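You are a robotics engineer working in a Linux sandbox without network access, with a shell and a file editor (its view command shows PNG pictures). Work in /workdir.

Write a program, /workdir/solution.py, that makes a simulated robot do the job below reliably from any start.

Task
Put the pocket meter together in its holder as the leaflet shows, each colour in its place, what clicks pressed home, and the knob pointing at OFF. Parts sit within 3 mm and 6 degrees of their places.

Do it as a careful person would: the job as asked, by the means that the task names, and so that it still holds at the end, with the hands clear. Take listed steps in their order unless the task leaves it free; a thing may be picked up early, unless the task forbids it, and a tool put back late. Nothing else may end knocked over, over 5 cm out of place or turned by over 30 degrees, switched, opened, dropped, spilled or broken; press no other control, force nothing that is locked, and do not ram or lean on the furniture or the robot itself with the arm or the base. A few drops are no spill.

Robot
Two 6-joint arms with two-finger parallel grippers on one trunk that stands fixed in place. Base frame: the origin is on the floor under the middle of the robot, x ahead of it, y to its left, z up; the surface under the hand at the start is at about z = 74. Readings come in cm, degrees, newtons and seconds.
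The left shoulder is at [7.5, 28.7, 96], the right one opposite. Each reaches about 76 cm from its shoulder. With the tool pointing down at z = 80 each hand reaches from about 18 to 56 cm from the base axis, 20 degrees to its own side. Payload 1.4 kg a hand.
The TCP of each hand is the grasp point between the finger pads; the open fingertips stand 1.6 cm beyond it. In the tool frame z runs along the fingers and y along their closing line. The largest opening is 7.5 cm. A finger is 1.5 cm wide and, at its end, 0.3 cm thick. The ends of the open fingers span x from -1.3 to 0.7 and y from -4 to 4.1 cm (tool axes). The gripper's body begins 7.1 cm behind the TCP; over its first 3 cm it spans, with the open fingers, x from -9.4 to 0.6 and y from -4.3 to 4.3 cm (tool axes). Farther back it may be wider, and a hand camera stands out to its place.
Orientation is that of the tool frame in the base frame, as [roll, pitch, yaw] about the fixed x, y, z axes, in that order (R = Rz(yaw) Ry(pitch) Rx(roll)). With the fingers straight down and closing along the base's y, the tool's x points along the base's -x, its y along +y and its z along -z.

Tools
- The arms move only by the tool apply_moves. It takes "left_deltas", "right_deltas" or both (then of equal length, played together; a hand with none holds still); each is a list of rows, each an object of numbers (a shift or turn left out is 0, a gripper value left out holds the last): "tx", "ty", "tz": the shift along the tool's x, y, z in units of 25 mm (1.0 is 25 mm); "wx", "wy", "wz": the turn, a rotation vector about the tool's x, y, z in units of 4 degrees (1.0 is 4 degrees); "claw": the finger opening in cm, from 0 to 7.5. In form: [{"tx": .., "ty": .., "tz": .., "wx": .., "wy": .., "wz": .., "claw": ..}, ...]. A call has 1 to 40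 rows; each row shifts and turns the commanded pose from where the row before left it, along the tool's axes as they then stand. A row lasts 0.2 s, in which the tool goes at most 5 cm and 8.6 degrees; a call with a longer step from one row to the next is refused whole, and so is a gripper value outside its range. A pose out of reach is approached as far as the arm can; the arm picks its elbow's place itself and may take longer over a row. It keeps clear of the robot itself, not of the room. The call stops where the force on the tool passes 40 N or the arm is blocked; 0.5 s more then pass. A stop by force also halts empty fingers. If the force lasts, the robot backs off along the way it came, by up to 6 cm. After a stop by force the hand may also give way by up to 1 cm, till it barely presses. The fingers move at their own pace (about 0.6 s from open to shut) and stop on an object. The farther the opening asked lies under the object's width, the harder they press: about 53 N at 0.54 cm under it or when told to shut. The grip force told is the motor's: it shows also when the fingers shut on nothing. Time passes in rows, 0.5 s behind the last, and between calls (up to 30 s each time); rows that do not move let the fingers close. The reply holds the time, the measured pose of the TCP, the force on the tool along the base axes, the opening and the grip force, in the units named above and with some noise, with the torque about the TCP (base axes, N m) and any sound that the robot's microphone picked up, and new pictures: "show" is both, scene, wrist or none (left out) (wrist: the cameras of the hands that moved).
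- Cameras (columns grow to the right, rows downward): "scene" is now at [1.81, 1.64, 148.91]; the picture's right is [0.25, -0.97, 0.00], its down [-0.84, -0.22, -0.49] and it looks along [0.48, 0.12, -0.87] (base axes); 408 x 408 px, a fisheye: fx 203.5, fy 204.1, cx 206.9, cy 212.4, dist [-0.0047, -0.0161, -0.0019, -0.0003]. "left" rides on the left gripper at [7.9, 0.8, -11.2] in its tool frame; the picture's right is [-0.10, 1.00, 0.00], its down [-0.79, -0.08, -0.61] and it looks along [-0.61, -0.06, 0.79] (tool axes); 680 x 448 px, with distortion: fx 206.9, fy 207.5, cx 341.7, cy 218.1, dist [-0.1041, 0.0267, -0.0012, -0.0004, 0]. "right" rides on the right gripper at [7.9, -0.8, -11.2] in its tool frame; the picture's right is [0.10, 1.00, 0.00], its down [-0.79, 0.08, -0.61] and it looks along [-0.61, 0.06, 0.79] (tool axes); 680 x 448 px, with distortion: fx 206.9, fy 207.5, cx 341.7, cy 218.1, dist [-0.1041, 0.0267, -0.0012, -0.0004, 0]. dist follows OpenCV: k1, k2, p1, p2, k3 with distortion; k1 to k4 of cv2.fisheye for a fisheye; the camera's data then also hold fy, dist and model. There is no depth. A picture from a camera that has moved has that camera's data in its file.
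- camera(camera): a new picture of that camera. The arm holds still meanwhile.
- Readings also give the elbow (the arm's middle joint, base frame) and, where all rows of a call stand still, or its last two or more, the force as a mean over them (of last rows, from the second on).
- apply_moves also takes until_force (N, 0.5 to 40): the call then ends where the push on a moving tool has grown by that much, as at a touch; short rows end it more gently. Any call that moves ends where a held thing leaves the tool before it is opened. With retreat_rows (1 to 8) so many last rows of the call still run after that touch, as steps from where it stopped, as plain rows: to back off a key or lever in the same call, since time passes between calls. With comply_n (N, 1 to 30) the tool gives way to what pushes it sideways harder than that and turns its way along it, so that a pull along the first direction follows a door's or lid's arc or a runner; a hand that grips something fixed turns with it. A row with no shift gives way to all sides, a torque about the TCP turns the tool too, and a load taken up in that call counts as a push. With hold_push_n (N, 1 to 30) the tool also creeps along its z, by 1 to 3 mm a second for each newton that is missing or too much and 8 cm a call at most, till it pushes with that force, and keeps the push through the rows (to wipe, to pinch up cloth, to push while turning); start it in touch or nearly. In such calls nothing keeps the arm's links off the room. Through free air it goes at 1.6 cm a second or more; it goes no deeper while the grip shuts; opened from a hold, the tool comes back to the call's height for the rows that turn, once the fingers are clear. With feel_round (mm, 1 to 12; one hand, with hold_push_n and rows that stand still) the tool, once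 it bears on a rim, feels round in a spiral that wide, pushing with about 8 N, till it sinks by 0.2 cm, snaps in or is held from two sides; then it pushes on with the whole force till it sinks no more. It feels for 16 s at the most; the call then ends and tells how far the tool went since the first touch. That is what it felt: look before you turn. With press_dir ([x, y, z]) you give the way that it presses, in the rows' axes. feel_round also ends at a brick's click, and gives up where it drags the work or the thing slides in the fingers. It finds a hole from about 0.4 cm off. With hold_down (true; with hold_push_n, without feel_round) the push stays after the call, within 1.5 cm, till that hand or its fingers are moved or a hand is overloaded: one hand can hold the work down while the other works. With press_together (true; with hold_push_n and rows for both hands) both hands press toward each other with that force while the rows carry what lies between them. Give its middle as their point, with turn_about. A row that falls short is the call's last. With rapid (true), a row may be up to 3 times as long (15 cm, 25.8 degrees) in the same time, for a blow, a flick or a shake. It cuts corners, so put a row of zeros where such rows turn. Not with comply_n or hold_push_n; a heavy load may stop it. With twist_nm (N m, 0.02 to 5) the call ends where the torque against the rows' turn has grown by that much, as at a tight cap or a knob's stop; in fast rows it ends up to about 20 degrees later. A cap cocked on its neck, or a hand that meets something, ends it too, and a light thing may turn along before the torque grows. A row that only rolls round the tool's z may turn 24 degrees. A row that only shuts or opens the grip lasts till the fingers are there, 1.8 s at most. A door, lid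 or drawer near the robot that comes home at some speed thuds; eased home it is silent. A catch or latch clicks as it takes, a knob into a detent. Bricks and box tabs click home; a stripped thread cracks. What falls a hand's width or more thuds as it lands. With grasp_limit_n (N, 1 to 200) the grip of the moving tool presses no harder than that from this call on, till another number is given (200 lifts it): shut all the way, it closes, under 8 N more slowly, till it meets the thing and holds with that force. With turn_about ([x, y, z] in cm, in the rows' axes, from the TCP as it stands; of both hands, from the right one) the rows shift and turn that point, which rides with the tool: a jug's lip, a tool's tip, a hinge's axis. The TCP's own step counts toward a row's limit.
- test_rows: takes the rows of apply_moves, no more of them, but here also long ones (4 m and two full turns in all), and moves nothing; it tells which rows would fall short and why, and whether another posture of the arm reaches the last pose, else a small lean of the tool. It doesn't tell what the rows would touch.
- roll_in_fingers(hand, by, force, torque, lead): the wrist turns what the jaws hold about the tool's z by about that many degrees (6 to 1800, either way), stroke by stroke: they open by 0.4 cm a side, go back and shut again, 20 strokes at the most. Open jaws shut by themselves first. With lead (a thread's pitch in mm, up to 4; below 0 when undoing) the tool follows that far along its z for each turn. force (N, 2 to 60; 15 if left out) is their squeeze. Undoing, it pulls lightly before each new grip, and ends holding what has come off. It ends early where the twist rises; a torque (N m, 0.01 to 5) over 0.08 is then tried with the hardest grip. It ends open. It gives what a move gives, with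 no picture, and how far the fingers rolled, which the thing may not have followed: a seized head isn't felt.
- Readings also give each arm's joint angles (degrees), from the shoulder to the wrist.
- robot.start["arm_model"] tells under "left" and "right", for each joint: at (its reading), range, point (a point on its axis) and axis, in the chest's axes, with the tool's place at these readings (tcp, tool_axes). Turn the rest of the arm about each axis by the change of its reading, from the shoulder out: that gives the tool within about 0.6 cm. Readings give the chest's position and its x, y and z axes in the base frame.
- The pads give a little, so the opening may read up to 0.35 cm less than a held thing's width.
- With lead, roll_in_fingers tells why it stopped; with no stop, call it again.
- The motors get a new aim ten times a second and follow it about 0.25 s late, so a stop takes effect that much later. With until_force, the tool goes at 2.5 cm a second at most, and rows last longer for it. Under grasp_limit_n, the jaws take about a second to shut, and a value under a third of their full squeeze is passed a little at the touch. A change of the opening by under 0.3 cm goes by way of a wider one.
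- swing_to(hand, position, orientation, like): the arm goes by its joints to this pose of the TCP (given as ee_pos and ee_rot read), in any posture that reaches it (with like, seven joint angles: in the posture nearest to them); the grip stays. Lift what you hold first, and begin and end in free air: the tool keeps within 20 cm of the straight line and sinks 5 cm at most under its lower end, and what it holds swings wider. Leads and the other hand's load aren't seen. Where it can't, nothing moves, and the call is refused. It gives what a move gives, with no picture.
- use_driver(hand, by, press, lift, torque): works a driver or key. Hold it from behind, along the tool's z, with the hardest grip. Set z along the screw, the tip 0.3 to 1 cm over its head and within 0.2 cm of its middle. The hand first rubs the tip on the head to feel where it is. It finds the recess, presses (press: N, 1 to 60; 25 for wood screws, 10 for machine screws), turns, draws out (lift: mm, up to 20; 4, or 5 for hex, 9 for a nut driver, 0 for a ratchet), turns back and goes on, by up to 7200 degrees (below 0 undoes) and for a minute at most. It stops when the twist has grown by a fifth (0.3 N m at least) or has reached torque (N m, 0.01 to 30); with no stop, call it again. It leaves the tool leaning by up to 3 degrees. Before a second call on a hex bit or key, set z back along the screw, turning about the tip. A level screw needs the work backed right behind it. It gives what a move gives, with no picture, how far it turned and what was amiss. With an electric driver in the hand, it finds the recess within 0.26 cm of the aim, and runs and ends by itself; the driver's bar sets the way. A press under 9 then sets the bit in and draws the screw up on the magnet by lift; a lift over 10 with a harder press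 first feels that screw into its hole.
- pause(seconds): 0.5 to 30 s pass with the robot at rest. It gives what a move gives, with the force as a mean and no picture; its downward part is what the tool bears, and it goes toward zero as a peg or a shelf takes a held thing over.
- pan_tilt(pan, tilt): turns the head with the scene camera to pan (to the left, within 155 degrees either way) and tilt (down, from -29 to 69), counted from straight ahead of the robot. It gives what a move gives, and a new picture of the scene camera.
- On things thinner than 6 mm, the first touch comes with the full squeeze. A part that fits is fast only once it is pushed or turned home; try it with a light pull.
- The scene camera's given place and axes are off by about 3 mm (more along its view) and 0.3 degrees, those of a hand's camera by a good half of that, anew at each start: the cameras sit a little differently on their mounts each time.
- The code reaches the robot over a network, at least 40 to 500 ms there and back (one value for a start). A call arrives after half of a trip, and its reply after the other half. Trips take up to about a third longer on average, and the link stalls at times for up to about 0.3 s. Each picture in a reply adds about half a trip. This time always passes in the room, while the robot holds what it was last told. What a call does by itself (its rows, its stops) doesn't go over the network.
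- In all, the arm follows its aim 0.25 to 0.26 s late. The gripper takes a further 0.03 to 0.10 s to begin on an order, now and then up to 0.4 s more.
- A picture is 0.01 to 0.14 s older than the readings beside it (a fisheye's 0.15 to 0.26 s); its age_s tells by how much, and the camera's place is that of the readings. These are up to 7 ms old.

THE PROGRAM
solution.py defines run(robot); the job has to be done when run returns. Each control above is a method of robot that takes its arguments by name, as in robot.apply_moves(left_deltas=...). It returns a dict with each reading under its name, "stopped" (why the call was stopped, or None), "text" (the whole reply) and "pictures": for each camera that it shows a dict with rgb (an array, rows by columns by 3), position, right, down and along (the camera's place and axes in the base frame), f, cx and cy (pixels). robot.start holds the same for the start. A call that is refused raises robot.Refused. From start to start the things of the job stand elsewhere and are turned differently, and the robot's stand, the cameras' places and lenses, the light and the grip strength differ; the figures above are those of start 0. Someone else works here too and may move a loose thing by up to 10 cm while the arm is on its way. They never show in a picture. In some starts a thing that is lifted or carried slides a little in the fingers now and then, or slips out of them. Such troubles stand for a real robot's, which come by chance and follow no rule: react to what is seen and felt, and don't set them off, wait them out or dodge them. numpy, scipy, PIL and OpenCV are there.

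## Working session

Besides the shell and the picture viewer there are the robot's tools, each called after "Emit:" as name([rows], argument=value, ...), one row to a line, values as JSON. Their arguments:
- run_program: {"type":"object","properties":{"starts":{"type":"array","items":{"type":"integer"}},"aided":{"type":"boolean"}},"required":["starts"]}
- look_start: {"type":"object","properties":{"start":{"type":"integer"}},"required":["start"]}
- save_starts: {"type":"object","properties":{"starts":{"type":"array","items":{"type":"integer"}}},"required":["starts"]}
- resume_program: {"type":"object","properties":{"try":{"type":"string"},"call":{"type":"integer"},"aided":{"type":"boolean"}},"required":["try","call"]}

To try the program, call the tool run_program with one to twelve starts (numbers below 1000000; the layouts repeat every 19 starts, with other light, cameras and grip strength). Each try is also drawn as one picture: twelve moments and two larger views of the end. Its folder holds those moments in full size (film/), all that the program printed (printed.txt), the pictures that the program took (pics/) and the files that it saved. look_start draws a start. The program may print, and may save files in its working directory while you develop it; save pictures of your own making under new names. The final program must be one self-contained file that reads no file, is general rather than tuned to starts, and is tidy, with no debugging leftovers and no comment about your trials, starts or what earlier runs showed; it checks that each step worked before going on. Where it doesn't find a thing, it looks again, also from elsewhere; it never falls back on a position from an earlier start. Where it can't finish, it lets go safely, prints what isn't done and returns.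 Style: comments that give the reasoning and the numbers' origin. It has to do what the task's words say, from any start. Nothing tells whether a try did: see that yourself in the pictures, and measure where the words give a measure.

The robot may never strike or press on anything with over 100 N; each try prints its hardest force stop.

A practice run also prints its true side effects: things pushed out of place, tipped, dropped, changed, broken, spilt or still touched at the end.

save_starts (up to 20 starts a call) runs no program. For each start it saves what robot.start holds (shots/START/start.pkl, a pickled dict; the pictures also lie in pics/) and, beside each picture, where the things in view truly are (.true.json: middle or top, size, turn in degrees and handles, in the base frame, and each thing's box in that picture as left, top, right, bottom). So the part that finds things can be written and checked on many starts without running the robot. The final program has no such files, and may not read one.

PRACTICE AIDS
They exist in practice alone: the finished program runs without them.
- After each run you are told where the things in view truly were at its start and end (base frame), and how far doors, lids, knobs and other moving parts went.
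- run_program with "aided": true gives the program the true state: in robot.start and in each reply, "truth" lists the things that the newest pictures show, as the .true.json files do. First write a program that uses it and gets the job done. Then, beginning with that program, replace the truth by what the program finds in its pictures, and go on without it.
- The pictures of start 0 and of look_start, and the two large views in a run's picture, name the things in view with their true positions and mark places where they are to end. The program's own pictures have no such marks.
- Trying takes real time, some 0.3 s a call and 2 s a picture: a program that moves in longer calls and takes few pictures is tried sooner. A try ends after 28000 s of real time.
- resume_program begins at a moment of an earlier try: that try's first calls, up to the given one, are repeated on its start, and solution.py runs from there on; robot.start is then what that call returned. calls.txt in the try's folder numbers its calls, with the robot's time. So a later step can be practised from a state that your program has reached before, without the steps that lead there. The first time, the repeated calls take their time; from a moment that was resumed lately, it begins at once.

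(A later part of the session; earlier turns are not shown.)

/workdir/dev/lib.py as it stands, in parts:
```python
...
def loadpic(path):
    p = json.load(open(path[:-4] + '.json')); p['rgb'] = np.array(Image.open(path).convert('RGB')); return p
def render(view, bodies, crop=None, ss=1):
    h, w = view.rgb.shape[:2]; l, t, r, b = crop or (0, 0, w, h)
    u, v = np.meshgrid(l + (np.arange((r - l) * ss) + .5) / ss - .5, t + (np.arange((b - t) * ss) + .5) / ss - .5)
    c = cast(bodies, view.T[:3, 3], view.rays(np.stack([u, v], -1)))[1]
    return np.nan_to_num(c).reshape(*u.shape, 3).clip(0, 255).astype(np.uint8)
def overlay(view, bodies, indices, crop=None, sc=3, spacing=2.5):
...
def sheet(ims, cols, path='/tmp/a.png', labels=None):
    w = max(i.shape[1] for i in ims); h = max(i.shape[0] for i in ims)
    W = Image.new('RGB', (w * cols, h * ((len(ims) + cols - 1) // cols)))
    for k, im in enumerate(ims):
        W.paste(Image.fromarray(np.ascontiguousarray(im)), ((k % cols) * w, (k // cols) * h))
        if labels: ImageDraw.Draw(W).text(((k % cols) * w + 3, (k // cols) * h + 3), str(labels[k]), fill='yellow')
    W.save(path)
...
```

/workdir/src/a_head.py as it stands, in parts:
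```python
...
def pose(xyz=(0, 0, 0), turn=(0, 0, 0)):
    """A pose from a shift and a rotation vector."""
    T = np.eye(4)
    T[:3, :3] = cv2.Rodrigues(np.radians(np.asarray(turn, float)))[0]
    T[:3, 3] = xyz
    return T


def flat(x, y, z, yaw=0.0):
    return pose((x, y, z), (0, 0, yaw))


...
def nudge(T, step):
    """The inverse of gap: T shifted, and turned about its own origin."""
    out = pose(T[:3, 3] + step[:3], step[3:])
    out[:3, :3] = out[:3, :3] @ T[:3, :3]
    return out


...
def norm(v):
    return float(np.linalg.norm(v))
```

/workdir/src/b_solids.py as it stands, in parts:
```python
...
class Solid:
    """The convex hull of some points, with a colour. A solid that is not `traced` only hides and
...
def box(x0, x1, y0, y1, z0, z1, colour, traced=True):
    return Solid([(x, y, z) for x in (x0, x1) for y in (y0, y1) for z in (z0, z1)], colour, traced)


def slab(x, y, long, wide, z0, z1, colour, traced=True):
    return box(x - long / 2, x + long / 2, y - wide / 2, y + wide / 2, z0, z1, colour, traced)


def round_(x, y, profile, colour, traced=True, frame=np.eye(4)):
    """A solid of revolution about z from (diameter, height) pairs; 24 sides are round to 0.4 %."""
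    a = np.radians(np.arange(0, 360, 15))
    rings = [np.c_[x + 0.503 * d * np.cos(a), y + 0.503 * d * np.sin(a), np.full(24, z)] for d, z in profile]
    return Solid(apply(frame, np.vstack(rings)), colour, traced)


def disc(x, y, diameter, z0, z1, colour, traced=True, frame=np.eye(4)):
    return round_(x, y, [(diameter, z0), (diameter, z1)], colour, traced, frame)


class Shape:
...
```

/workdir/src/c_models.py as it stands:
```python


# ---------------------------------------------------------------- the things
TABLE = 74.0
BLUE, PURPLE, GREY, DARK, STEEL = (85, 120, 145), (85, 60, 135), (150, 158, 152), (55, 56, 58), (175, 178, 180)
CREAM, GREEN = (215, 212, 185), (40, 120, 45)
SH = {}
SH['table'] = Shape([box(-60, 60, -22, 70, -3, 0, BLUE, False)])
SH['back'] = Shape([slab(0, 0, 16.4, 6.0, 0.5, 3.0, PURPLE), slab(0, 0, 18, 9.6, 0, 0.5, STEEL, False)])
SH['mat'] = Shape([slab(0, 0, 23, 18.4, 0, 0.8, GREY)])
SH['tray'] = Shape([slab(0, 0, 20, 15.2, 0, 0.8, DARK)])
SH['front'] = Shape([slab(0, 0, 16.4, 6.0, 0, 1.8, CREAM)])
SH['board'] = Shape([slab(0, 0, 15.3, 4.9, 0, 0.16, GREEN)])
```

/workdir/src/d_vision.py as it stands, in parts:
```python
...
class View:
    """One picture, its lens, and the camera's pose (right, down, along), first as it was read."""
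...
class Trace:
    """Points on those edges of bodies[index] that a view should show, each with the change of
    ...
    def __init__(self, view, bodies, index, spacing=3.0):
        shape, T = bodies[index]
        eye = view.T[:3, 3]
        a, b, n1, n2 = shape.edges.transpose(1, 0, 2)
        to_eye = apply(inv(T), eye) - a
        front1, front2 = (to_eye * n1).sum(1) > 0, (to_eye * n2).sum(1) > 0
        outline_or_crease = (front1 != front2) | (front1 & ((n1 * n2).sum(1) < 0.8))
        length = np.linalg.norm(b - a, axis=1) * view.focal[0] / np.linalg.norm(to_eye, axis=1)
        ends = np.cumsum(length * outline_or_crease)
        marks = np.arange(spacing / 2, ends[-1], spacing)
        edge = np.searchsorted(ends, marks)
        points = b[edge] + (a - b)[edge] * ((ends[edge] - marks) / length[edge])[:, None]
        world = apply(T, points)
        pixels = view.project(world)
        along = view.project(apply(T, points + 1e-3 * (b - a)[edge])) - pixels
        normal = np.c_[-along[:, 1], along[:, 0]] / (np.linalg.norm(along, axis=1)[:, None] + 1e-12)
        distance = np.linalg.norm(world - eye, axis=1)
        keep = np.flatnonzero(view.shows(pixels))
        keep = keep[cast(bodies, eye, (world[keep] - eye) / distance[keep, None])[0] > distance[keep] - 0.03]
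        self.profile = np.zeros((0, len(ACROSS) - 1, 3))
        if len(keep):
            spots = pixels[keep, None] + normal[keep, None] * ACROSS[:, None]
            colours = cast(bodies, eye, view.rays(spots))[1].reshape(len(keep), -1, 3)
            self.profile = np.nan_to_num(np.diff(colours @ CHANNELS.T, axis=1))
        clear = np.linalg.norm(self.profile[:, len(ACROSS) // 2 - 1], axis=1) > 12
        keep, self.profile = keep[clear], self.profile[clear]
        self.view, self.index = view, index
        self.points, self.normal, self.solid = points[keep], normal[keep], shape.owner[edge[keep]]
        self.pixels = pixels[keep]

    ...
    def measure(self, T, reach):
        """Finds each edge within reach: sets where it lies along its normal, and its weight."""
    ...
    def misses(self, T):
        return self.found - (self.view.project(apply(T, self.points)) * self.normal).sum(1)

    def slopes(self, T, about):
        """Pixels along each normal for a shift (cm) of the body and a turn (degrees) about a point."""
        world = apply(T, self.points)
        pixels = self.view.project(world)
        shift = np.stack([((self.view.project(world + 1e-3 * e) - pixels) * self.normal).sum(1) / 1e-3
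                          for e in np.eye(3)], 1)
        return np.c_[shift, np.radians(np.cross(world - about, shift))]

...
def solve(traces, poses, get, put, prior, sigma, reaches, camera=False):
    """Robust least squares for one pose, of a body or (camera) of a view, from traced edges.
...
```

View /tmp/a.png

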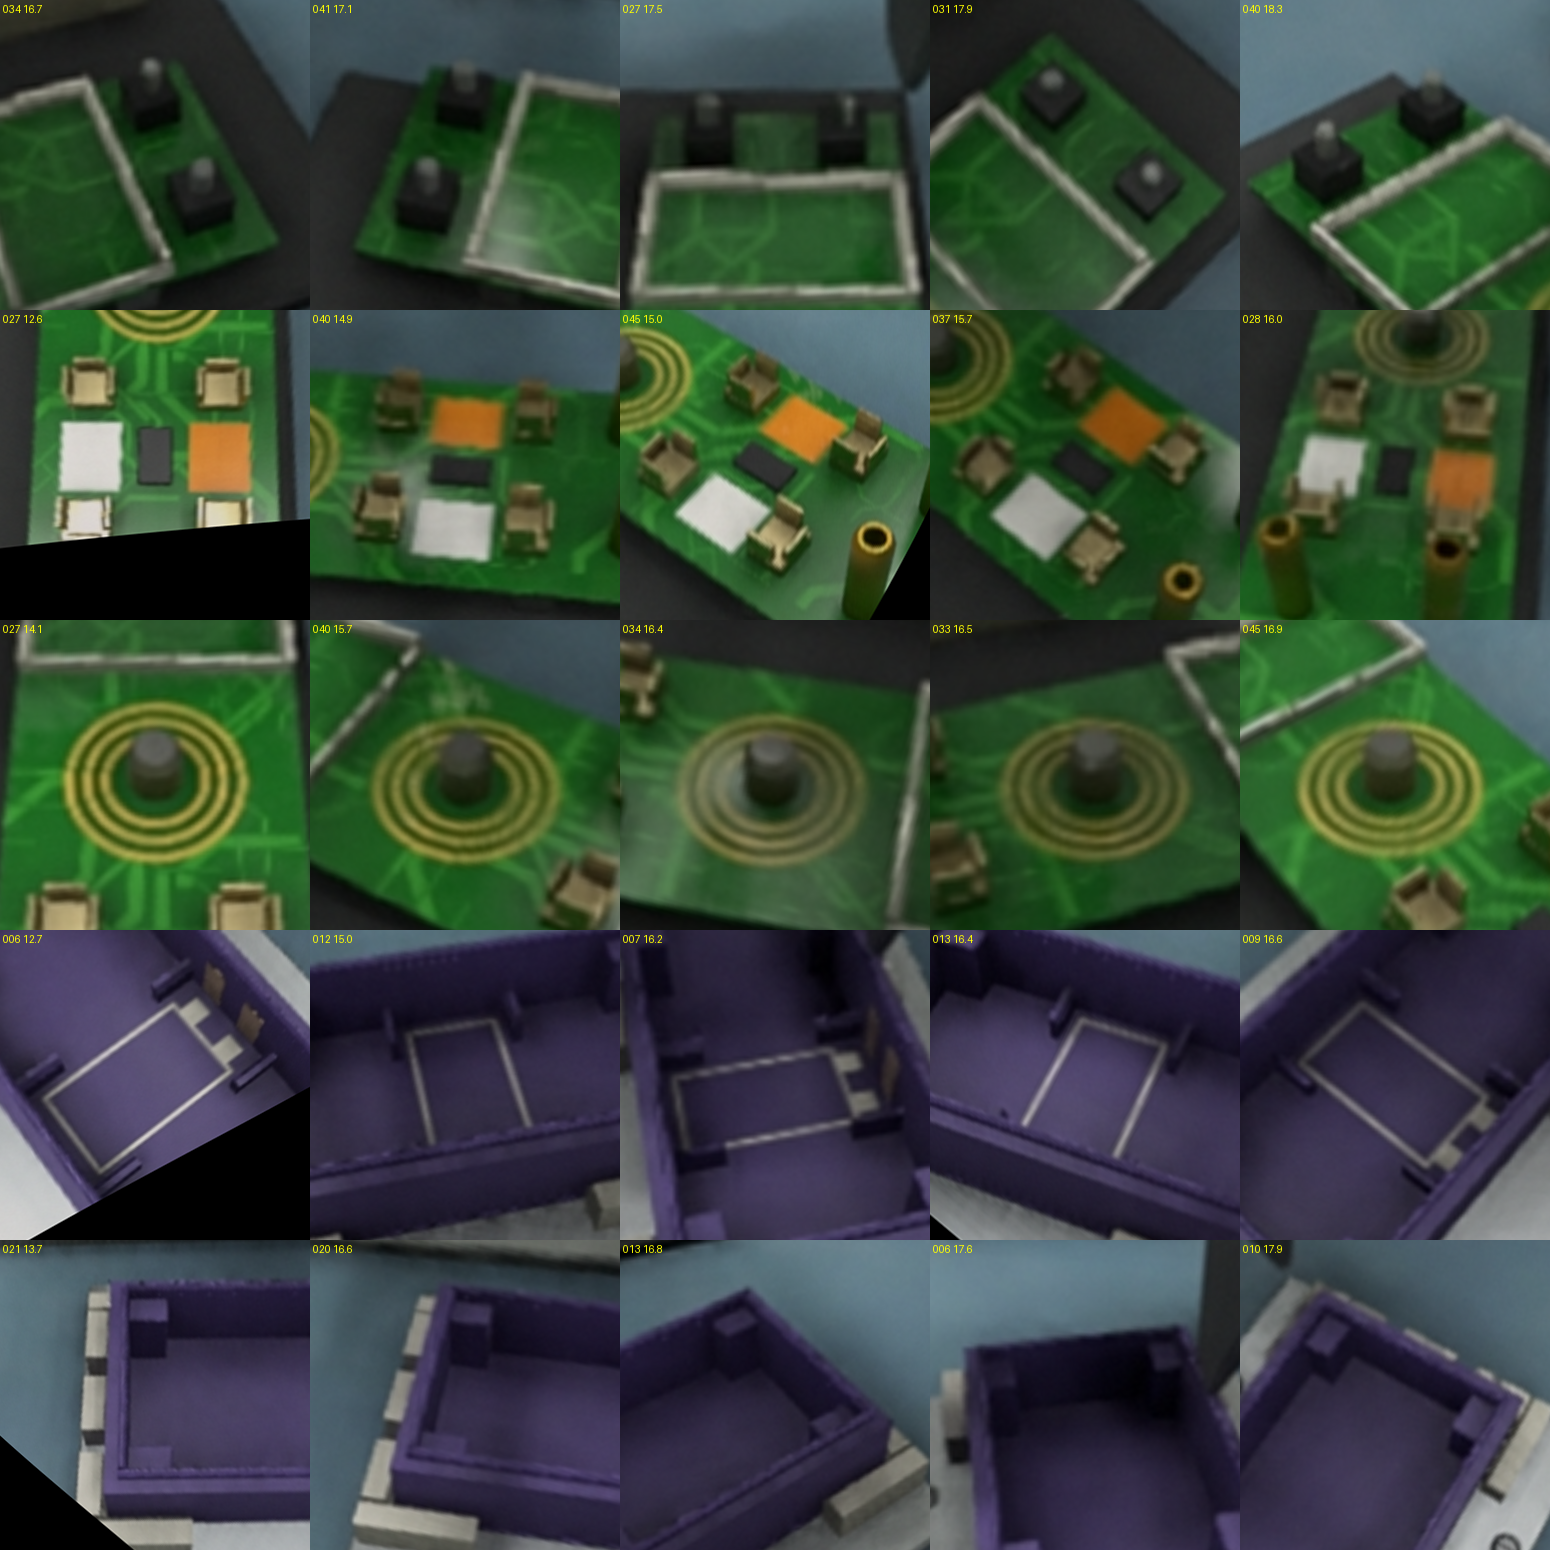

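```bash
cd /workdir; cat > dev/models.tpl <<'E'
# ---------------------------------------------------------------- the things
# Sizes are those of the kit, measured in close pictures. Each thing's frame lies in the middle of
# its underside, with its axes as in the finished meter: x to the display's end, y to the left.

TABLE = 74.0
BLUE, GREY, SLATE, STEEL = (85, 120, 145), (142, 148, 140), (105, 110, 104), (170, 172, 175)
PURPLE, CREAM, GREEN, PALE_GREEN = (85, 62, 125), (195, 190, 165), (35, 105, 38), (130, 150, 118)
BLACK, WHITE, RED, ORANGE = (42, 43, 44), (205, 205, 198), (180, 42, 35), (210, 120, 50)
YELLOW, GOLD, BRASS = (190, 150, 40), (165, 150, 70), (150, 130, 85)
SIDES = (-1, 1)
FILM = 0.004        # the thickness given to print and paint


def ring(x, y, outer, inner, z, colour, ground):
    return [disc(x, y, outer, z, z + FILM, colour), disc(x, y, inner, z, z + 1.5 * FILM, ground)]


def bore(x, y, diameter, z, colour):
    """A hole, as the dark spot that it makes in the face at z."""
    return disc(x, y, diameter, z, z + 2 * FILM, 0.4 * np.array(colour))


def fence(x0, x1, half, thick, z0, z1, colour):
    """Four walls, given by their outer faces."""
    return [box(x0, x1, s * half, s * (half - thick), z0, z1, colour) for s in SIDES] \
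        + [box(x, x + s * thick, -half, half, z0, z1, colour) for x, s in ((x0, 1), (x1, -1))]


def bevelled(x0, x1, y0, y1, z0, z1, bevel, colour):
    corners = [(x, y, z) for x in ((x0, 1), (x1, -1)) for y in ((y0, 1), (y1, -1)) for z in ((z0, 1), (z1, -1))]
    return Solid([[v + s * bevel * (k != free) for k, (v, s) in enumerate(corner)]
                  for corner in corners for free in range(3)], colour)


def holder_shape():
    """The holder with the back shell in it; its frame lies on the table."""
    plate, floor = {h_ph=0.5}, {h_fl=0.7}
    solids = [slab(0, 0, {h_pl=18.2}, {h_pw=10.0}, 0, plate, STEEL), slab(0, 0, 16.3, 5.9, plate, floor, PURPLE)]
    solids += fence(-8.2, 8.2, 3.0, 0.3, plate, {h_wall=2.85}, PURPLE)
    solids += fence(-{h_lx=8.0}, {h_lx}, {h_ly=2.8}, {h_lt=0.25}, floor, {h_lip=3.1}, PURPLE)
    for s in SIDES:
        solids += [box(x0, x1, s * 3.05, s * {h_by=3.65}, plate, {h_bz=1.4}, CREAM)
                   for x0, x1 in ((-{h_b2=8.9}, -{h_b1=6.2}), (-{h_b0=1.2}, {h_b0}), ({h_b1}, {h_b2}))]
        solids += [box(s * 8.25, s * {h_ex=8.85}, y0, y1, plate, {h_bz}, CREAM)
                   for y0, y1 in ((-3.05, -{h_e1=1.5}), (-{h_e0=0.8}, {h_e0}), ({h_e1}, 3.05))]
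        solids += [box(x - {h_pw2=0.5}, x + {h_pw2}, s * {h_py=1.85}, s * 2.6, floor, {h_pz=2.55}, PURPLE) for x in (-{h_px=7.2}, {h_pm=1.4}, {h_px})]
        solids += [box(x - 0.1, x + 0.1, s * {h_ry=1.5}, s * 2.6, floor, {h_rz=1.2}, PURPLE) for x in ({h_r0=-4.7}, {h_r1=-1.55})]
        solids += [part for t in SIDES for part in ring(t * {h_sx=5.3}, s * {h_sy=4.4}, {h_so=0.75}, {h_si=0.5}, plate, BLACK, STEEL)]
        solids += [slab({h_ox=-3.17} + s * {h_pd=0.65}, {h_pdy=-2.05}, {h_pdw=0.6}, {h_pdl=0.5}, floor, floor + FILM, CREAM)]
    solids += [slab({h_ox}, {h_oy=0.25}, {h_ow=2.45}, {h_ol=4.1}, floor, floor + FILM, CREAM),
               slab({h_ox}, {h_oy}, {h_ow} - {h_ot=0.26}, {h_ol} - {h_ot}, floor, floor + 2 * FILM, PURPLE)]
    return Shape(solids)


def board_shape():
    top = 0.16
    solids = [slab(0, 0, {b_l=15.3}, {b_w=4.9}, 0, top, GREEN),
              slab({b_cx=-3.4}, 0, {b_cl=1.2}, {b_cw=0.6}, top, {b_ch=0.3}, BLACK),
              round_({b_px=0.6}, 0, [({b_pd=0.8}, top), ({b_pd}, {b_ph0=0.9}), ({b_pd1=0.55}, {b_ph=1.06})], SLATE)]
    solids += fence({b_f0=2.75}, {b_f1=5.65}, {b_fy=2.45}, {b_ft=0.18}, top, {b_fh=0.41}, WHITE)
    for k, (outer, inner) in enumerate((({b_r0=3.1}, {b_r1=2.85}), ({b_r2=2.5}, {b_r3=2.2}), ({b_r4=1.85}, {b_r5=1.55}))):
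        solids += ring({b_px}, 0, outer, inner, top + k * FILM, GOLD, GREEN)
    for s, colour in ((1, WHITE), (-1, ORANGE)):
        solids += [slab({b_sx=6.6}, s * {b_sy=1.3}, {b_sw=1.0}, {b_sw}, top, {b_sh=0.66}, BLACK),
                   disc({b_sx}, s * {b_sy}, {b_pin=0.4}, {b_sh}, {b_pinh=1.16}, SLATE),
                   slab({b_qx=-3.4}, s * {b_qy=1.3}, {b_ql=1.4}, {b_qw=1.2}, top, top + FILM, colour),
                   disc({b_tx=-6.55}, s * {b_ty=1.3}, {b_td=0.6}, top, 2.6, YELLOW), bore({b_tx}, s * {b_ty}, {b_tb=0.4}, 2.6, BLACK)]
        for t in SIDES:
            x = {b_kx=-3.45} + t * {b_kd=1.3}
            solids += [slab(x, s * {b_ky=1.3}, {b_kl=0.6}, {b_kw=0.8}, top, {b_kb=0.3}, BRASS),
                       slab({b_kx} + t * {b_ke=1.75}, s * {b_ky}, 0.1, {b_kew=0.6}, top, {b_keh=0.7}, BRASS)]
            solids += [slab(x, s * {b_ky} + u * {b_kj=0.4}, {b_kl}, 0.12, top, {b_kh=0.8}, BRASS) for u in SIDES]
    return Shape(solids)


def front_shape():
    top = 1.8
    solids = [slab(0, 0, 16.4, 6.0, 0, top, CREAM), bore({f_kx=0.6}, 0, {f_kd=0.88}, top, BLACK),
              box({f_w0=3.35}, {f_w1=5.0}, -{f_wy=1.85}, {f_wy}, top, top + FILM, SLATE, False),
              disc({f_ox=2.3}, 0, {f_od=0.36}, top, top + FILM, RED)]
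    for s, colour in ((1, BLACK), (-1, RED)):
        solids += ring({f_sx=-6.55}, s * {f_sy=1.3}, {f_r0=2.15}, {f_r1=1.8}, top, colour, CREAM)
        solids += [bore({f_sx}, s * {f_sy}, {f_sd=0.85}, top, BLACK), bore({f_bx=6.6}, s * {f_by=1.3}, {f_bd=1.2}, top, BLACK)]
    return Shape(solids)


def mat_shape():
    """The parts board with the fuses' cradles."""
    top = 0.8
    return Shape([bevelled(-{m_l=11.5}, {m_l}, -{m_w=9.2}, {m_w}, -0.2, top, {m_b=0.1}, GREY)])


def cradle_shape():
    return Shape([slab(s * {c_x=1.25}, 0, {c_l=0.5}, {c_w=1.1}, 0, {c_h=0.8}, BLACK) for s in SIDES])


def fuse_shape(colour):
    lying = pose((0, 0, 0.31), (0, 90, 0))
    return Shape([disc(0, 0, {u_d=0.58}, -{u_x=1.0}, {u_x}, colour, frame=lying)]
                 + [disc(0, 0, {u_cd=0.63}, s * {u_x}, s * 1.6, STEEL, frame=lying) for s in SIDES])


def battery_shape():
    """Its terminals point to -y."""
    return Shape([bevelled(-{a_w=1.3}, {a_w}, {a_m=-1.2}, 2.45, 0, {a_h=1.7}, {a_b=0.15}, RED),
                  bevelled(-{a_w2=1.32}, {a_w2}, {a_e=-2.05}, {a_m}, 0, {a_h2=1.72}, {a_b}, BLACK)]
                 + [disc(s * {a_tx=0.63}, 0, {a_td=0.65}, 2.0, 2.45, STEEL, frame=pose((0, 0, 0.85), (90, 0, 0))) for s in SIDES])


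def button_shape(colour):
    return Shape([round_(0, 0, [({t_d=1.1}, 0), ({t_d}, {t_h0=1.25}), ({t_d1=0.8}, {t_h=1.4})], colour)])


def collar_shape(colour):
    return Shape([round_(0, 0, [({o_d=1.55}, 0), ({o_d}, {o_h0=0.92}), ({o_d1=1.4}, {o_h=1.0})], colour), bore(0, 0, {o_b=0.75}, {o_h}, colour)])


def knob_shape():
    """The arrow points along x."""
    top = {k_top=2.2}
    return Shape([round_(0, 0, [({k_s0=0.55}, 0), ({k_s=0.75}, 0.12), ({k_s}, {k_z0=0.7})], PURPLE), disc(0, 0, {k_d=2.8}, {k_z0}, {k_z1=1.1}, PURPLE),
                  bevelled(-{k_l=1.4}, {k_l}, -{k_w=0.4}, {k_w}, 0.9, top, {k_b=0.12}, PURPLE),
                  Solid([(x, y, z) for x, y in (({k_a1=1.3}, 0), ({k_a0=0.3}, {k_aw=0.27}), ({k_a0}, -{k_aw})) for z in (top, top + FILM)], WHITE)])


SHAPES = {
    'table': Shape([box(-40, 45, -25, 60, -3, 0, BLUE, False)]),
    'holder': holder_shape(), 'mat': mat_shape(), 'tray': Shape([slab(0, 0, {y_l=20.0}, {y_w=15.2}, 0, 0.8, BLACK)]),
    'cradle': cradle_shape(), 'stand': Shape([disc(0, 0, {s_d=1.9}, 0, {s_h=0.7}, SLATE), bore(0, 0, {s_b=1.0}, {s_h}, SLATE)]),
    'battery': battery_shape(), 'board': board_shape(), 'front shell': front_shape(), 'knob': knob_shape(),
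    'white fuse': fuse_shape(WHITE), 'orange fuse': fuse_shape(ORANGE),
    'white button': button_shape(WHITE), 'black button': button_shape(BLACK),
    'black collar': collar_shape(BLACK), 'red collar': collar_shape(RED),
    'rotor': Shape([disc(0, 0, {r_d=3.1}, 0, {r_z=0.25}, YELLOW), disc(0, 0, {r_hd=1.55}, {r_z}, {r_h=1.4}, YELLOW), bore(0, 0, {r_b=1.0}, {r_h}, YELLOW)]),
    'display': Shape([slab(0, 0, 2.4, 4.4, 0, {d_z=1.25}, CREAM), slab(0, 0, {d_w=2.25}, {d_l=4.25}, {d_z}, {d_h=1.4}, PALE_GREEN)]),
}
E
cat > dev/bundle.py <<'E'
exec(open('/workdir/dev/lib.py').read())
import re
TPL='/workdir/dev/models.tpl'
def params():
    return {k:float(v) for k,v in re.findall(r'\{(\w+)=(-?[\d.]+)\}',open(TPL).read())}
def source(p,nd=None):
    return re.sub(r'\{(\w+)(=-?[\d.]+)?\}',lambda m:repr(round(float(p[m.group(1)]),nd or 6)),open(TPL).read())
def store(p):
    s=re.sub(r'\{(\w+)=-?[\d.]+\}',lambda m:'{%s=%s}'%(m.group(1),round(float(p[m.group(1)]),2)),open(TPL).read()); open(TPL,'w').write(s)
def bake(): open('/workdir/src/c_models.py','w').write('\n\n'+source(params(),2))
class Lite:
    def __init__(s,points,colour,traced=True): s.points=np.asarray(points,float)
class LiteShape:
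    def __init__(s,solids): s.points=np.vstack([x.points for x in solids])
def build(p,lite=False):
    g=dict(globals())
    if lite:
        exec(open('/workdir/src/b_solids.py').read(),g); g['Solid']=Lite; g['Shape']=LiteShape
    exec(source(p),g); return g['SHAPES']
def bundle(obs,things,p,free,fixed=(),iters=3,reach=2,spacing=2.5,sig=0.15,verbose=True):
    """obs: list of (view, {name:(shape key, thing key)}, traced names); things: key -> [T, sigma6]"""
    p0=dict(p); T0={k:v[0].copy() for k,v in things.items()}
    for it in range(iters):
        SH=build(p); base=build(p,True); D={k:[] for k in SH}
        for j,n in enumerate(free):
            q=dict(p); q[n]+=1e-3; S=build(q,True)
            for k in SH:
                d=(S[k].points-base[k].points)/1e-3
                if np.abs(d).max()>1e-6: D[k].append((j,d))
        keys=list(things); npar=len(free); N=npar+6*len(keys)+6*len(obs)
        blocks=[]
        for vi,(view,items,traced) in enumerate(obs):
            bodies=[(SH[s],things[t][0] if isinstance(t,str) else t) for s,t in items]
            for i in traced:
                s,t=items[i]; T=bodies[i][1]; tr=Trace(view,bodies,i,spacing)
                if len(tr.points)<4: continue
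                tr.measure(T,reach); sh=SH[s]
                a,b=sh.edges[tr.edge,0],sh.edges[tr.edge,1]
                off=np.cumsum([0]+[len(x.points) for x in sh.solids])
                own=np.repeat(np.arange(len(sh.solids)),np.diff(off))
                pen=(own[None]!=tr.solid[:,None])*10.
                ia=(np.linalg.norm(a[:,None]-sh.points[None],axis=2)+pen).argmin(1); ib=(np.linalg.norm(b[:,None]-sh.points[None],axis=2)+pen).argmin(1)
                f=(np.linalg.norm(tr.points-a,axis=1)/np.linalg.norm(b-a,axis=1))[:,None]
                Jb=tr.slopes(T,T[:3,3]); Jc=-tr.slopes(T,view.T[:3,3])
                cols=[j for j,_ in D[s]]; Jp=np.array([(((1-f)*d[ia]+f*d[ib])@T[:3,:3].T*Jb[:,:3]).sum(1) for _,d in D[s]]).reshape(-1,len(f)).T
                ti=npar+6*keys.index(t); ci=npar+6*len(keys)+6*vi
                blocks.append((np.array(cols+list(range(ti,ti+6))+list(range(ci,ci+6)),int),np.c_[Jp,Jb,Jc],tr.misses(T),tr.weight,s))
        S=np.r_[np.full(npar,sig),np.concatenate([things[k][1] for k in keys]),np.tile([2,2,2,5,5,5],len(obs))]
        off=np.r_[[p[n]-p0[n] for n in free],np.concatenate([gap(things[k][0],T0[k]) for k in keys]),np.zeros(6*len(obs))]
        x=np.zeros(N)
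        for width in np.geomspace(reach,0.5,5):
            H=np.diag(1/S**2); g=-off/S**2
            for c,J,m,w,s in blocks:
                w=w/(1+((m-J@x[c])/width)**2)**2/0.6**2
                H[np.ix_(c,c)]+=J.T@(J*w[:,None]); g[c]+=J.T@(w*m)
            x=np.linalg.solve(H,g)
        for j,n in enumerate(free): p[n]+=x[j]
        for j,k in enumerate(keys): things[k][0]=nudge(things[k][0],x[npar+6*j:npar+6*j+6])
        for j,o in enumerate(obs): o[0].T=nudge(o[0].T,x[npar+6*len(keys)+6*j:][:6])
        st={}
        for c,J,m,w,s in blocks: st.setdefault(s,[]).append(np.c_[m-J@x[c],w])
        if verbose: print(it,' '.join(f"{s}:{np.median(np.abs((e:=np.vstack(v))[e[:,1]>.3,0])):.2f}/{(e[:,1]>.3).mean():.2f}" for s,v in st.items()),flush=True)
    sd=np.sqrt(np.diag(np.linalg.inv(H)))
    if verbose: print(' '.join(f'{n}={p[n]:.2f}({p[n]-p0[n]:+.2f},{sd[j]:.2f})' for j,n in enumerate(free)))
    return p
E
python - <<'E'
import re
s=open('/workdir/src/d_vision.py').read()
s=s.replace("self.points, self.normal, self.solid = points[keep], normal[keep], shape.owner[edge[keep]]","self.points, self.normal, self.edge = points[keep], normal[keep], edge[keep]\n        self.solid = shape.owner[self.edge]")
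open('/workdir/src/d_vision.py','w').write(s)
E
python -c "
exec(open('/workdir/dev/bundle.py').read()); bake()"; cat > /tmp/t.py <<'E'
exec(open('/workdir/dev/bundle.py').read())
poses=pickle.load(open('/workdir/dev/poses004.pkl','rb'))
P='/workdir/runs/004_start3/pics/'
TH=dict(table=flat(40,0,74),holder=flat(38.5,13,74),tray=flat(42.3,31.4,74,-14),mat=flat(42.2,-3.5,74,2),board=flat(41.2,27,75.8,-14))
TH.update({'front shell':flat(43.3,35.4,74.8,-14),'display':flat(51.7,-11.2,74.8,100),'rotor':flat(51,-6.8,74.8),'battery':flat(43.1,-.4,74.8,149),'white fuse':flat(33.9,-1.8,75.6,2),'orange fuse':flat(33.8,2.2,75.6,2),
 'cradle1':flat(33.9,-1.8,74.8,2),'cradle2':flat(33.8,2.2,74.8,2),'white button':flat(33.6,-10.4,74.8),'black button':flat(33.5,-6.2,74.8),'knob':flat(44.4,-9,74.9,2),'stand':flat(44.4,-9,74.8),'black collar':flat(36.8,-10.5,74.8),'red collar':flat(51.9,3.5,74.8)})
if __name__=='__main__':
  bodies=[(SHAPES[k.rstrip('12')],T) for k,T in TH.items()]
  ims=[]
  for n in ('009_left','034_left','065_right','072_right'):
    v=View(loadpic(P+n+'.png')); v.T=poses[P+n+'.png']
    ims+=[v.rgb[:300][::-1,::-1].astype(np.uint8),render(v,bodies,(0,0,680,300))[::-1,::-1]]
  sheet(ims,2)
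E
python /tmp/t.py
```

```text
(no output)
```

View /tmp/a.png

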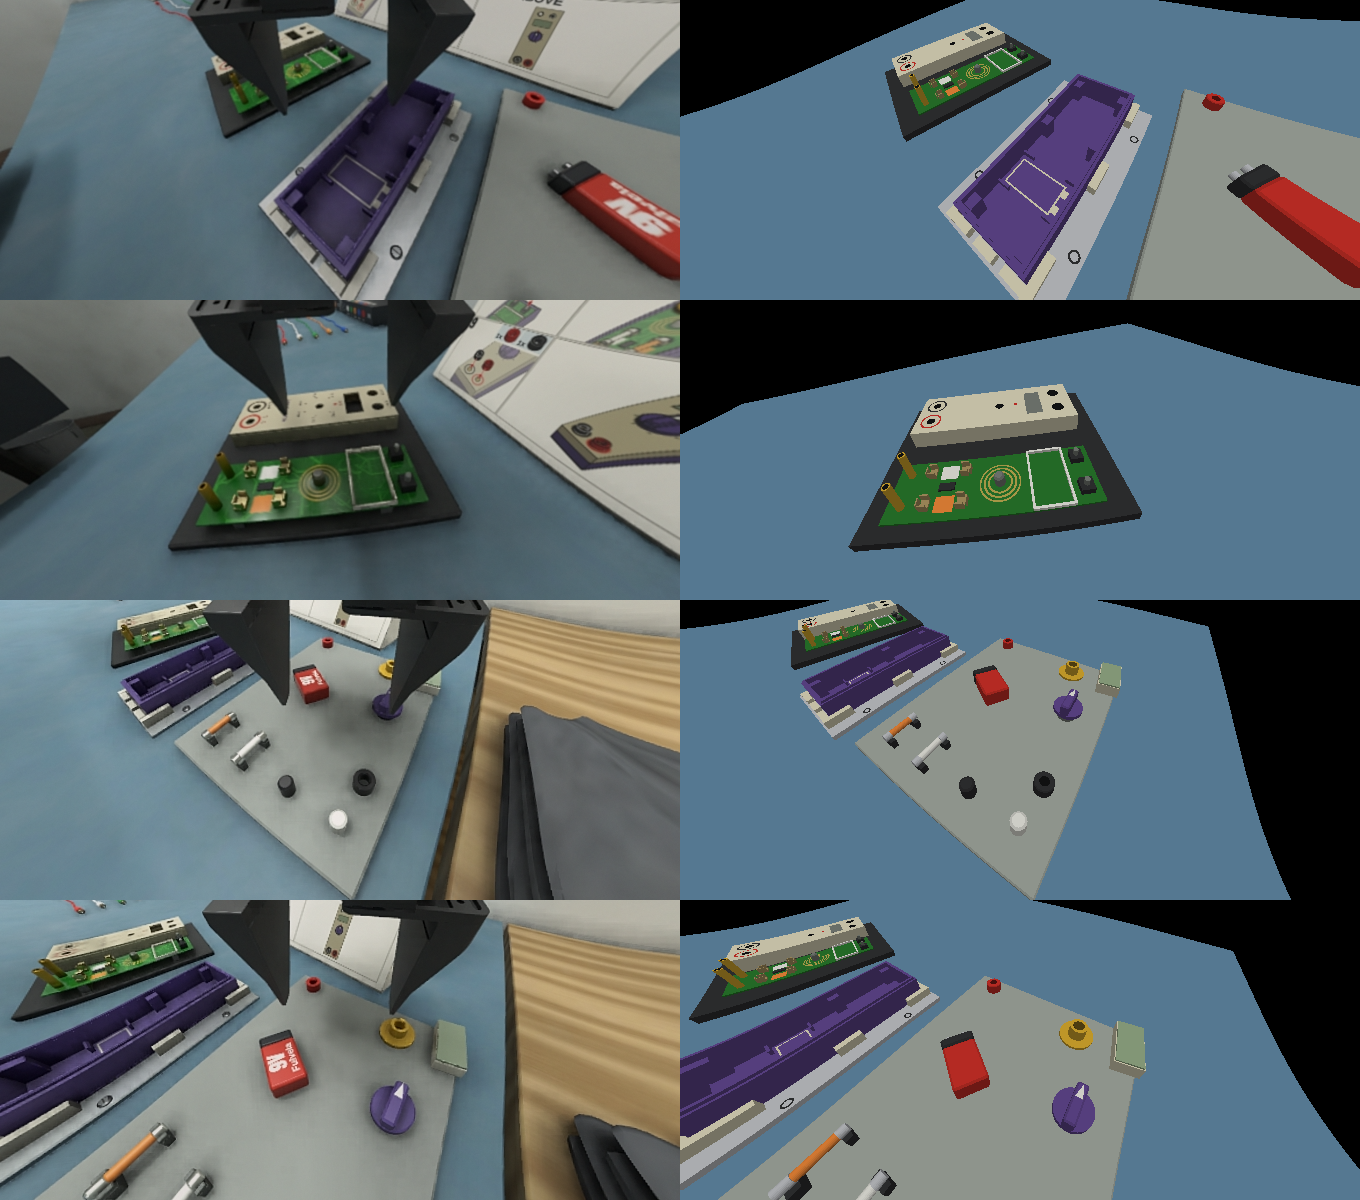

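```bash
cd /workdir; cat > /tmp/t2.py <<'E'
exec(open('/workdir/dev/lib.py').read())
L=pickle.load(open('runs/006_start6/log.pkl','rb'))
ims=[]
for e in L:
    if e['tag']=='claw':
        r=e['r']; print(r['left_gripper_width'], r['left_grip_force'])
        im=r['pictures']['left']['rgb'].astype(float)
        im=(255*(im/255)**.55).astype(np.uint8)
        ims.append(cv2.resize(im[175:385,190:500][::-1,::-1],None,fx=2.5,fy=2.5,interpolation=cv2.INTER_CUBIC))
sheet([ims[i] for i in (0,3,5,8)],2)
E
python /tmp/t2.py
```

```text
7.51 0.1
6.0 0.1
5.01 0.1
4.01 0.1
3.01 0.2
2.0 0.2
1.01 0.0
0.62 0.1
0.0 42.2
```

View /tmp/a.png

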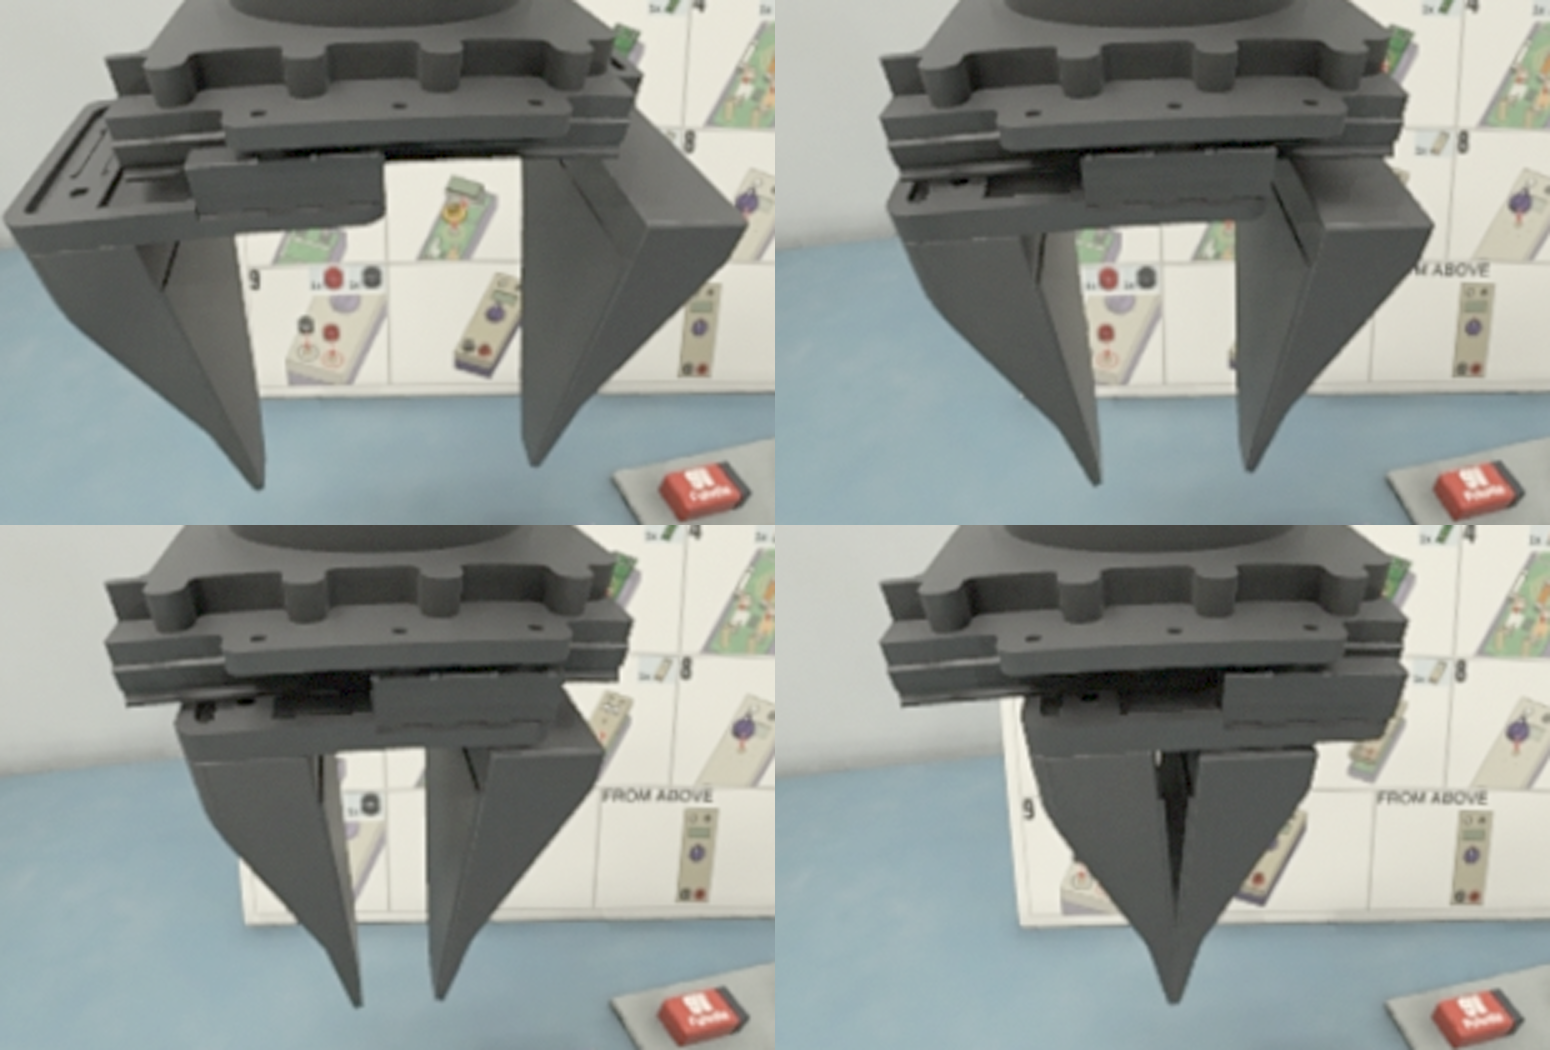

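```bash
cd /workdir; python - <<'E'
s=open('dev/bundle.py').read()
s=s.replace("sig=0.15,verbose=True):","sig=0.15,verbose=True,group=None,csig=(2,2,2,5,5,5)):\n    group=group or list(range(len(obs))); ng=max(group)+1; C0=[obs[group.index(g)][0].T.copy() for g in range(ng)]")
s=s.replace("+6*len(obs)\n","+6*ng\n").replace("ci=npar+6*len(keys)+6*vi","ci=npar+6*len(keys)+6*group[vi]")
s=s.replace("np.tile([2,2,2,5,5,5],len(obs))","np.tile(csig,ng)").replace("np.zeros(6*len(obs))]","np.concatenate([gap(obs[group.index(g)][0].T,C0[g]) for g in range(ng)])]")
s=s.replace("x[npar+6*len(keys)+6*j:][:6]","x[npar+6*len(keys)+6*group[j]:][:6]")
open('dev/bundle.py','w').write(s)
s=open('dev/models.tpl').read()
s=s.replace('''SHAPES = {''','''def finger_shape(side):
    """In the tool's frame with the fingers shut. Sections are (z, x from, x to, y from, y to)."""
    tip, knee, root = ({g_z0=1.6}, {g_a0=-0.5}, {g_b0=0.6}, {g_i0=0.0}, {g_o0=0.2}), ({g_z1=-1.2}, {g_a1=-2.2}, {g_b1=0.65}, {g_i1=0.05}, {g_o1=0.6}), ({g_z2=-6.2}, {g_a2=-5.5}, {g_b2=0.6}, {g_i2=0.3}, {g_o2=2.3})
    return Shape([Solid([(x, side * y, z) for z, x0, x1, y0, y1 in pair for x in (x0, x1) for y in (y0, y1)], BLACK)
                  for pair in ((tip, knee), (knee, root))])


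SHAPES = {
    1: finger_shape(1), -1: finger_shape(-1),
    'palm': Shape([box(-9.4, 0.9, -6.5, 6.5, -12.0, -4.6, BLACK, False)]),''')
open('dev/models.tpl','w').write(s)
E
cat > /tmp/t3.py <<'E'
exec(open('/workdir/dev/bundle.py').read())
def tool(r,side):
    T=np.eye(4); T[:3,:3]=Rotation.from_euler('xyz',r[side+'_ee_rot'],degrees=True).as_matrix(); T[:3,3]=r[side+'_ee_pos']; return T
L=pickle.load(open('runs/006_start6/log.pkl','rb'))
obs=[];group=[];things={}
p=params()
back=pose((0,0,60),(180,0,0))
def add(r,side,g,pic=None):
    v=View(pic or r['pictures'][side]); v.T=inv(tool(r,side))@v.T; v.read=v.T.copy(); w=r[side+'_gripper_width']; k=len(obs)
    for s in SIDES: things[f'{k}{s}']=[flat(0,s*w/2,0),np.full(6,1e-4)]
    obs.append((v,[(-1,f'{k}-1'),(1,f'{k}1'),('palm',np.eye(4)),('table',pose((-20,-15,12),(180,0,0)))],[0,1])); group.append(g)
for e in L:
    if e['tag']=='claw' and e['r']['left_gripper_width']>0.8: add(e['r'],'left',0)
n0=len(obs)
for st in range(19):
    r=pickle.load(open(f'shots/{st}/start.pkl','rb'))
    for side in ('left','right'): add(r,side,max(group)+1)
free=[k for k in p if k.startswith('g_')]
for reach,it in ((5,3),(3,3),(2,2)):
    for o in obs: o[0].T=o[0].T
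    C=[o[0].T.copy() for o in obs]
    if reach==5: 
        p=bundle(obs,things,p,free,iters=it,reach=reach,group=group,csig=(.15,.15,.15,.15,.15,.15),sig=.4)
    else:
        p=bundle(obs,things,p,free,iters=it,reach=reach,group=group,csig=(.15,.15,.15,.15,.15,.15),sig=.2)
G=np.array([gap(o[0].T,o[0].read) for o in obs[n0-1:]]); print(G[0],G[1::2].mean(0),G[1::2].std(0),G[2::2].mean(0),G[2::2].std(0),sep='\n')
print(np.array([o[0].T[:3,3] for o in obs[n0::2]]).std(0), np.array([o[0].read[:3,3] for o in obs[n0::2]]).std(0))
SH=build(p); ims=[]
for o in [obs[i] for i in (0,3,5,n0+1,n0+4,n0+7)]:
    b=[(SH[s],things[t][0] if isinstance(t,str) else t) for s,t in o[1]]
    ims.append(overlay(o[0],b,[0,1],(210,175,480,320),2.8 and 3))
sheet(ims,2); pickle.dump(p,open('/tmp/pf.pkl','wb'))
E
python /tmp/t3.py
```

```text
0 -1:0.14/0.78 1:0.16/0.83
1 -1:0.11/0.96 1:0.14/0.95
2 -1:0.11/0.96 1:0.13/0.95
g_z0=1.50(-0.10,0.03) g_a0=-0.62(-0.12,0.03) g_b0=0.59(-0.01,0.03) g_i0=0.00(+0.00,0.01) g_o0=0.27(+0.07,0.01) g_z1=-1.06(+0.14,0.03) g_a1=-2.80(-0.60,0.03) g_b1=0.55(-0.10,0.03) g_i1=0.05(-0.00,0.00) g_o1=0.75(+0.15,0.01) g_z2=-6.00(+0.20,0.37) g_a2=-5.49(+0.01,0.40) g_b2=0.55(-0.05,0.04) g_i2=0.38(+0.08,0.30) g_o2=2.78(+0.48,0.15)
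0 -1:0.10/0.94 1:0.13/0.93
1 -1:0.09/0.94 1:0.12/0.93
2 -1:0.09/0.94 1:0.13/0.93
g_z0=1.50(+0.00,0.03) g_a0=-0.62(+0.00,0.03) g_b0=0.59(-0.00,0.03) g_i0=0.00(+0.00,0.01) g_o0=0.27(-0.00,0.01) g_z1=-1.13(-0.07,0.03) g_a1=-2.88(-0.08,0.03) g_b1=0.57(+0.03,0.03) g_i1=0.06(+0.01,0.00) g_o1=0.75(-0.00,0.01) g_z2=-5.99(+0.01,0.18) g_a2=-5.49(-0.00,0.20) g_b2=0.53(-0.02,0.04) g_i2=0.37(-0.01,0.17) g_o2=2.80(+0.02,0.08)
0 -1:0.10/0.93 1:0.12/0.92
1 -1:0.10/0.93 1:0.12/0.91
g_z0=1.50(+0.00,0.03) g_a0=-0.62(-0.00,0.03) g_b0=0.59(+0.00,0.03) g_i0=0.00(-0.00,0.01) g_o0=0.27(-0.00,0.01) g_z1=-1.14(-0.01,0.03) g_a1=-2.90(-0.01,0.04) g_b1=0.57(+0.00,0.03) g_i1=0.06(+0.00,0.00) g_o1=0.75(+0.00,0.01) g_z2=-5.99(+0.00,0.18) g_a2=-5.49(-0.00,0.20) g_b2=0.53(-0.00,0.04) g_i2=0.37(-0.01,0.18) g_o2=2.81(+0.00,0.08)
[-0.098  0.143  0.298 -0.059 -0.139  0.08 ]
[ 0.016  0.032 -0.05  -0.01   0.    -0.025]
[0.172 0.192 0.207 0.071 0.059 0.076]
[-0.002  0.071  0.035 -0.014  0.007 -0.013]
[0.167 0.11  0.222 0.09  0.073 0.076]
[0.132 0.11  0.201] [0.133 0.116 0.016]
```

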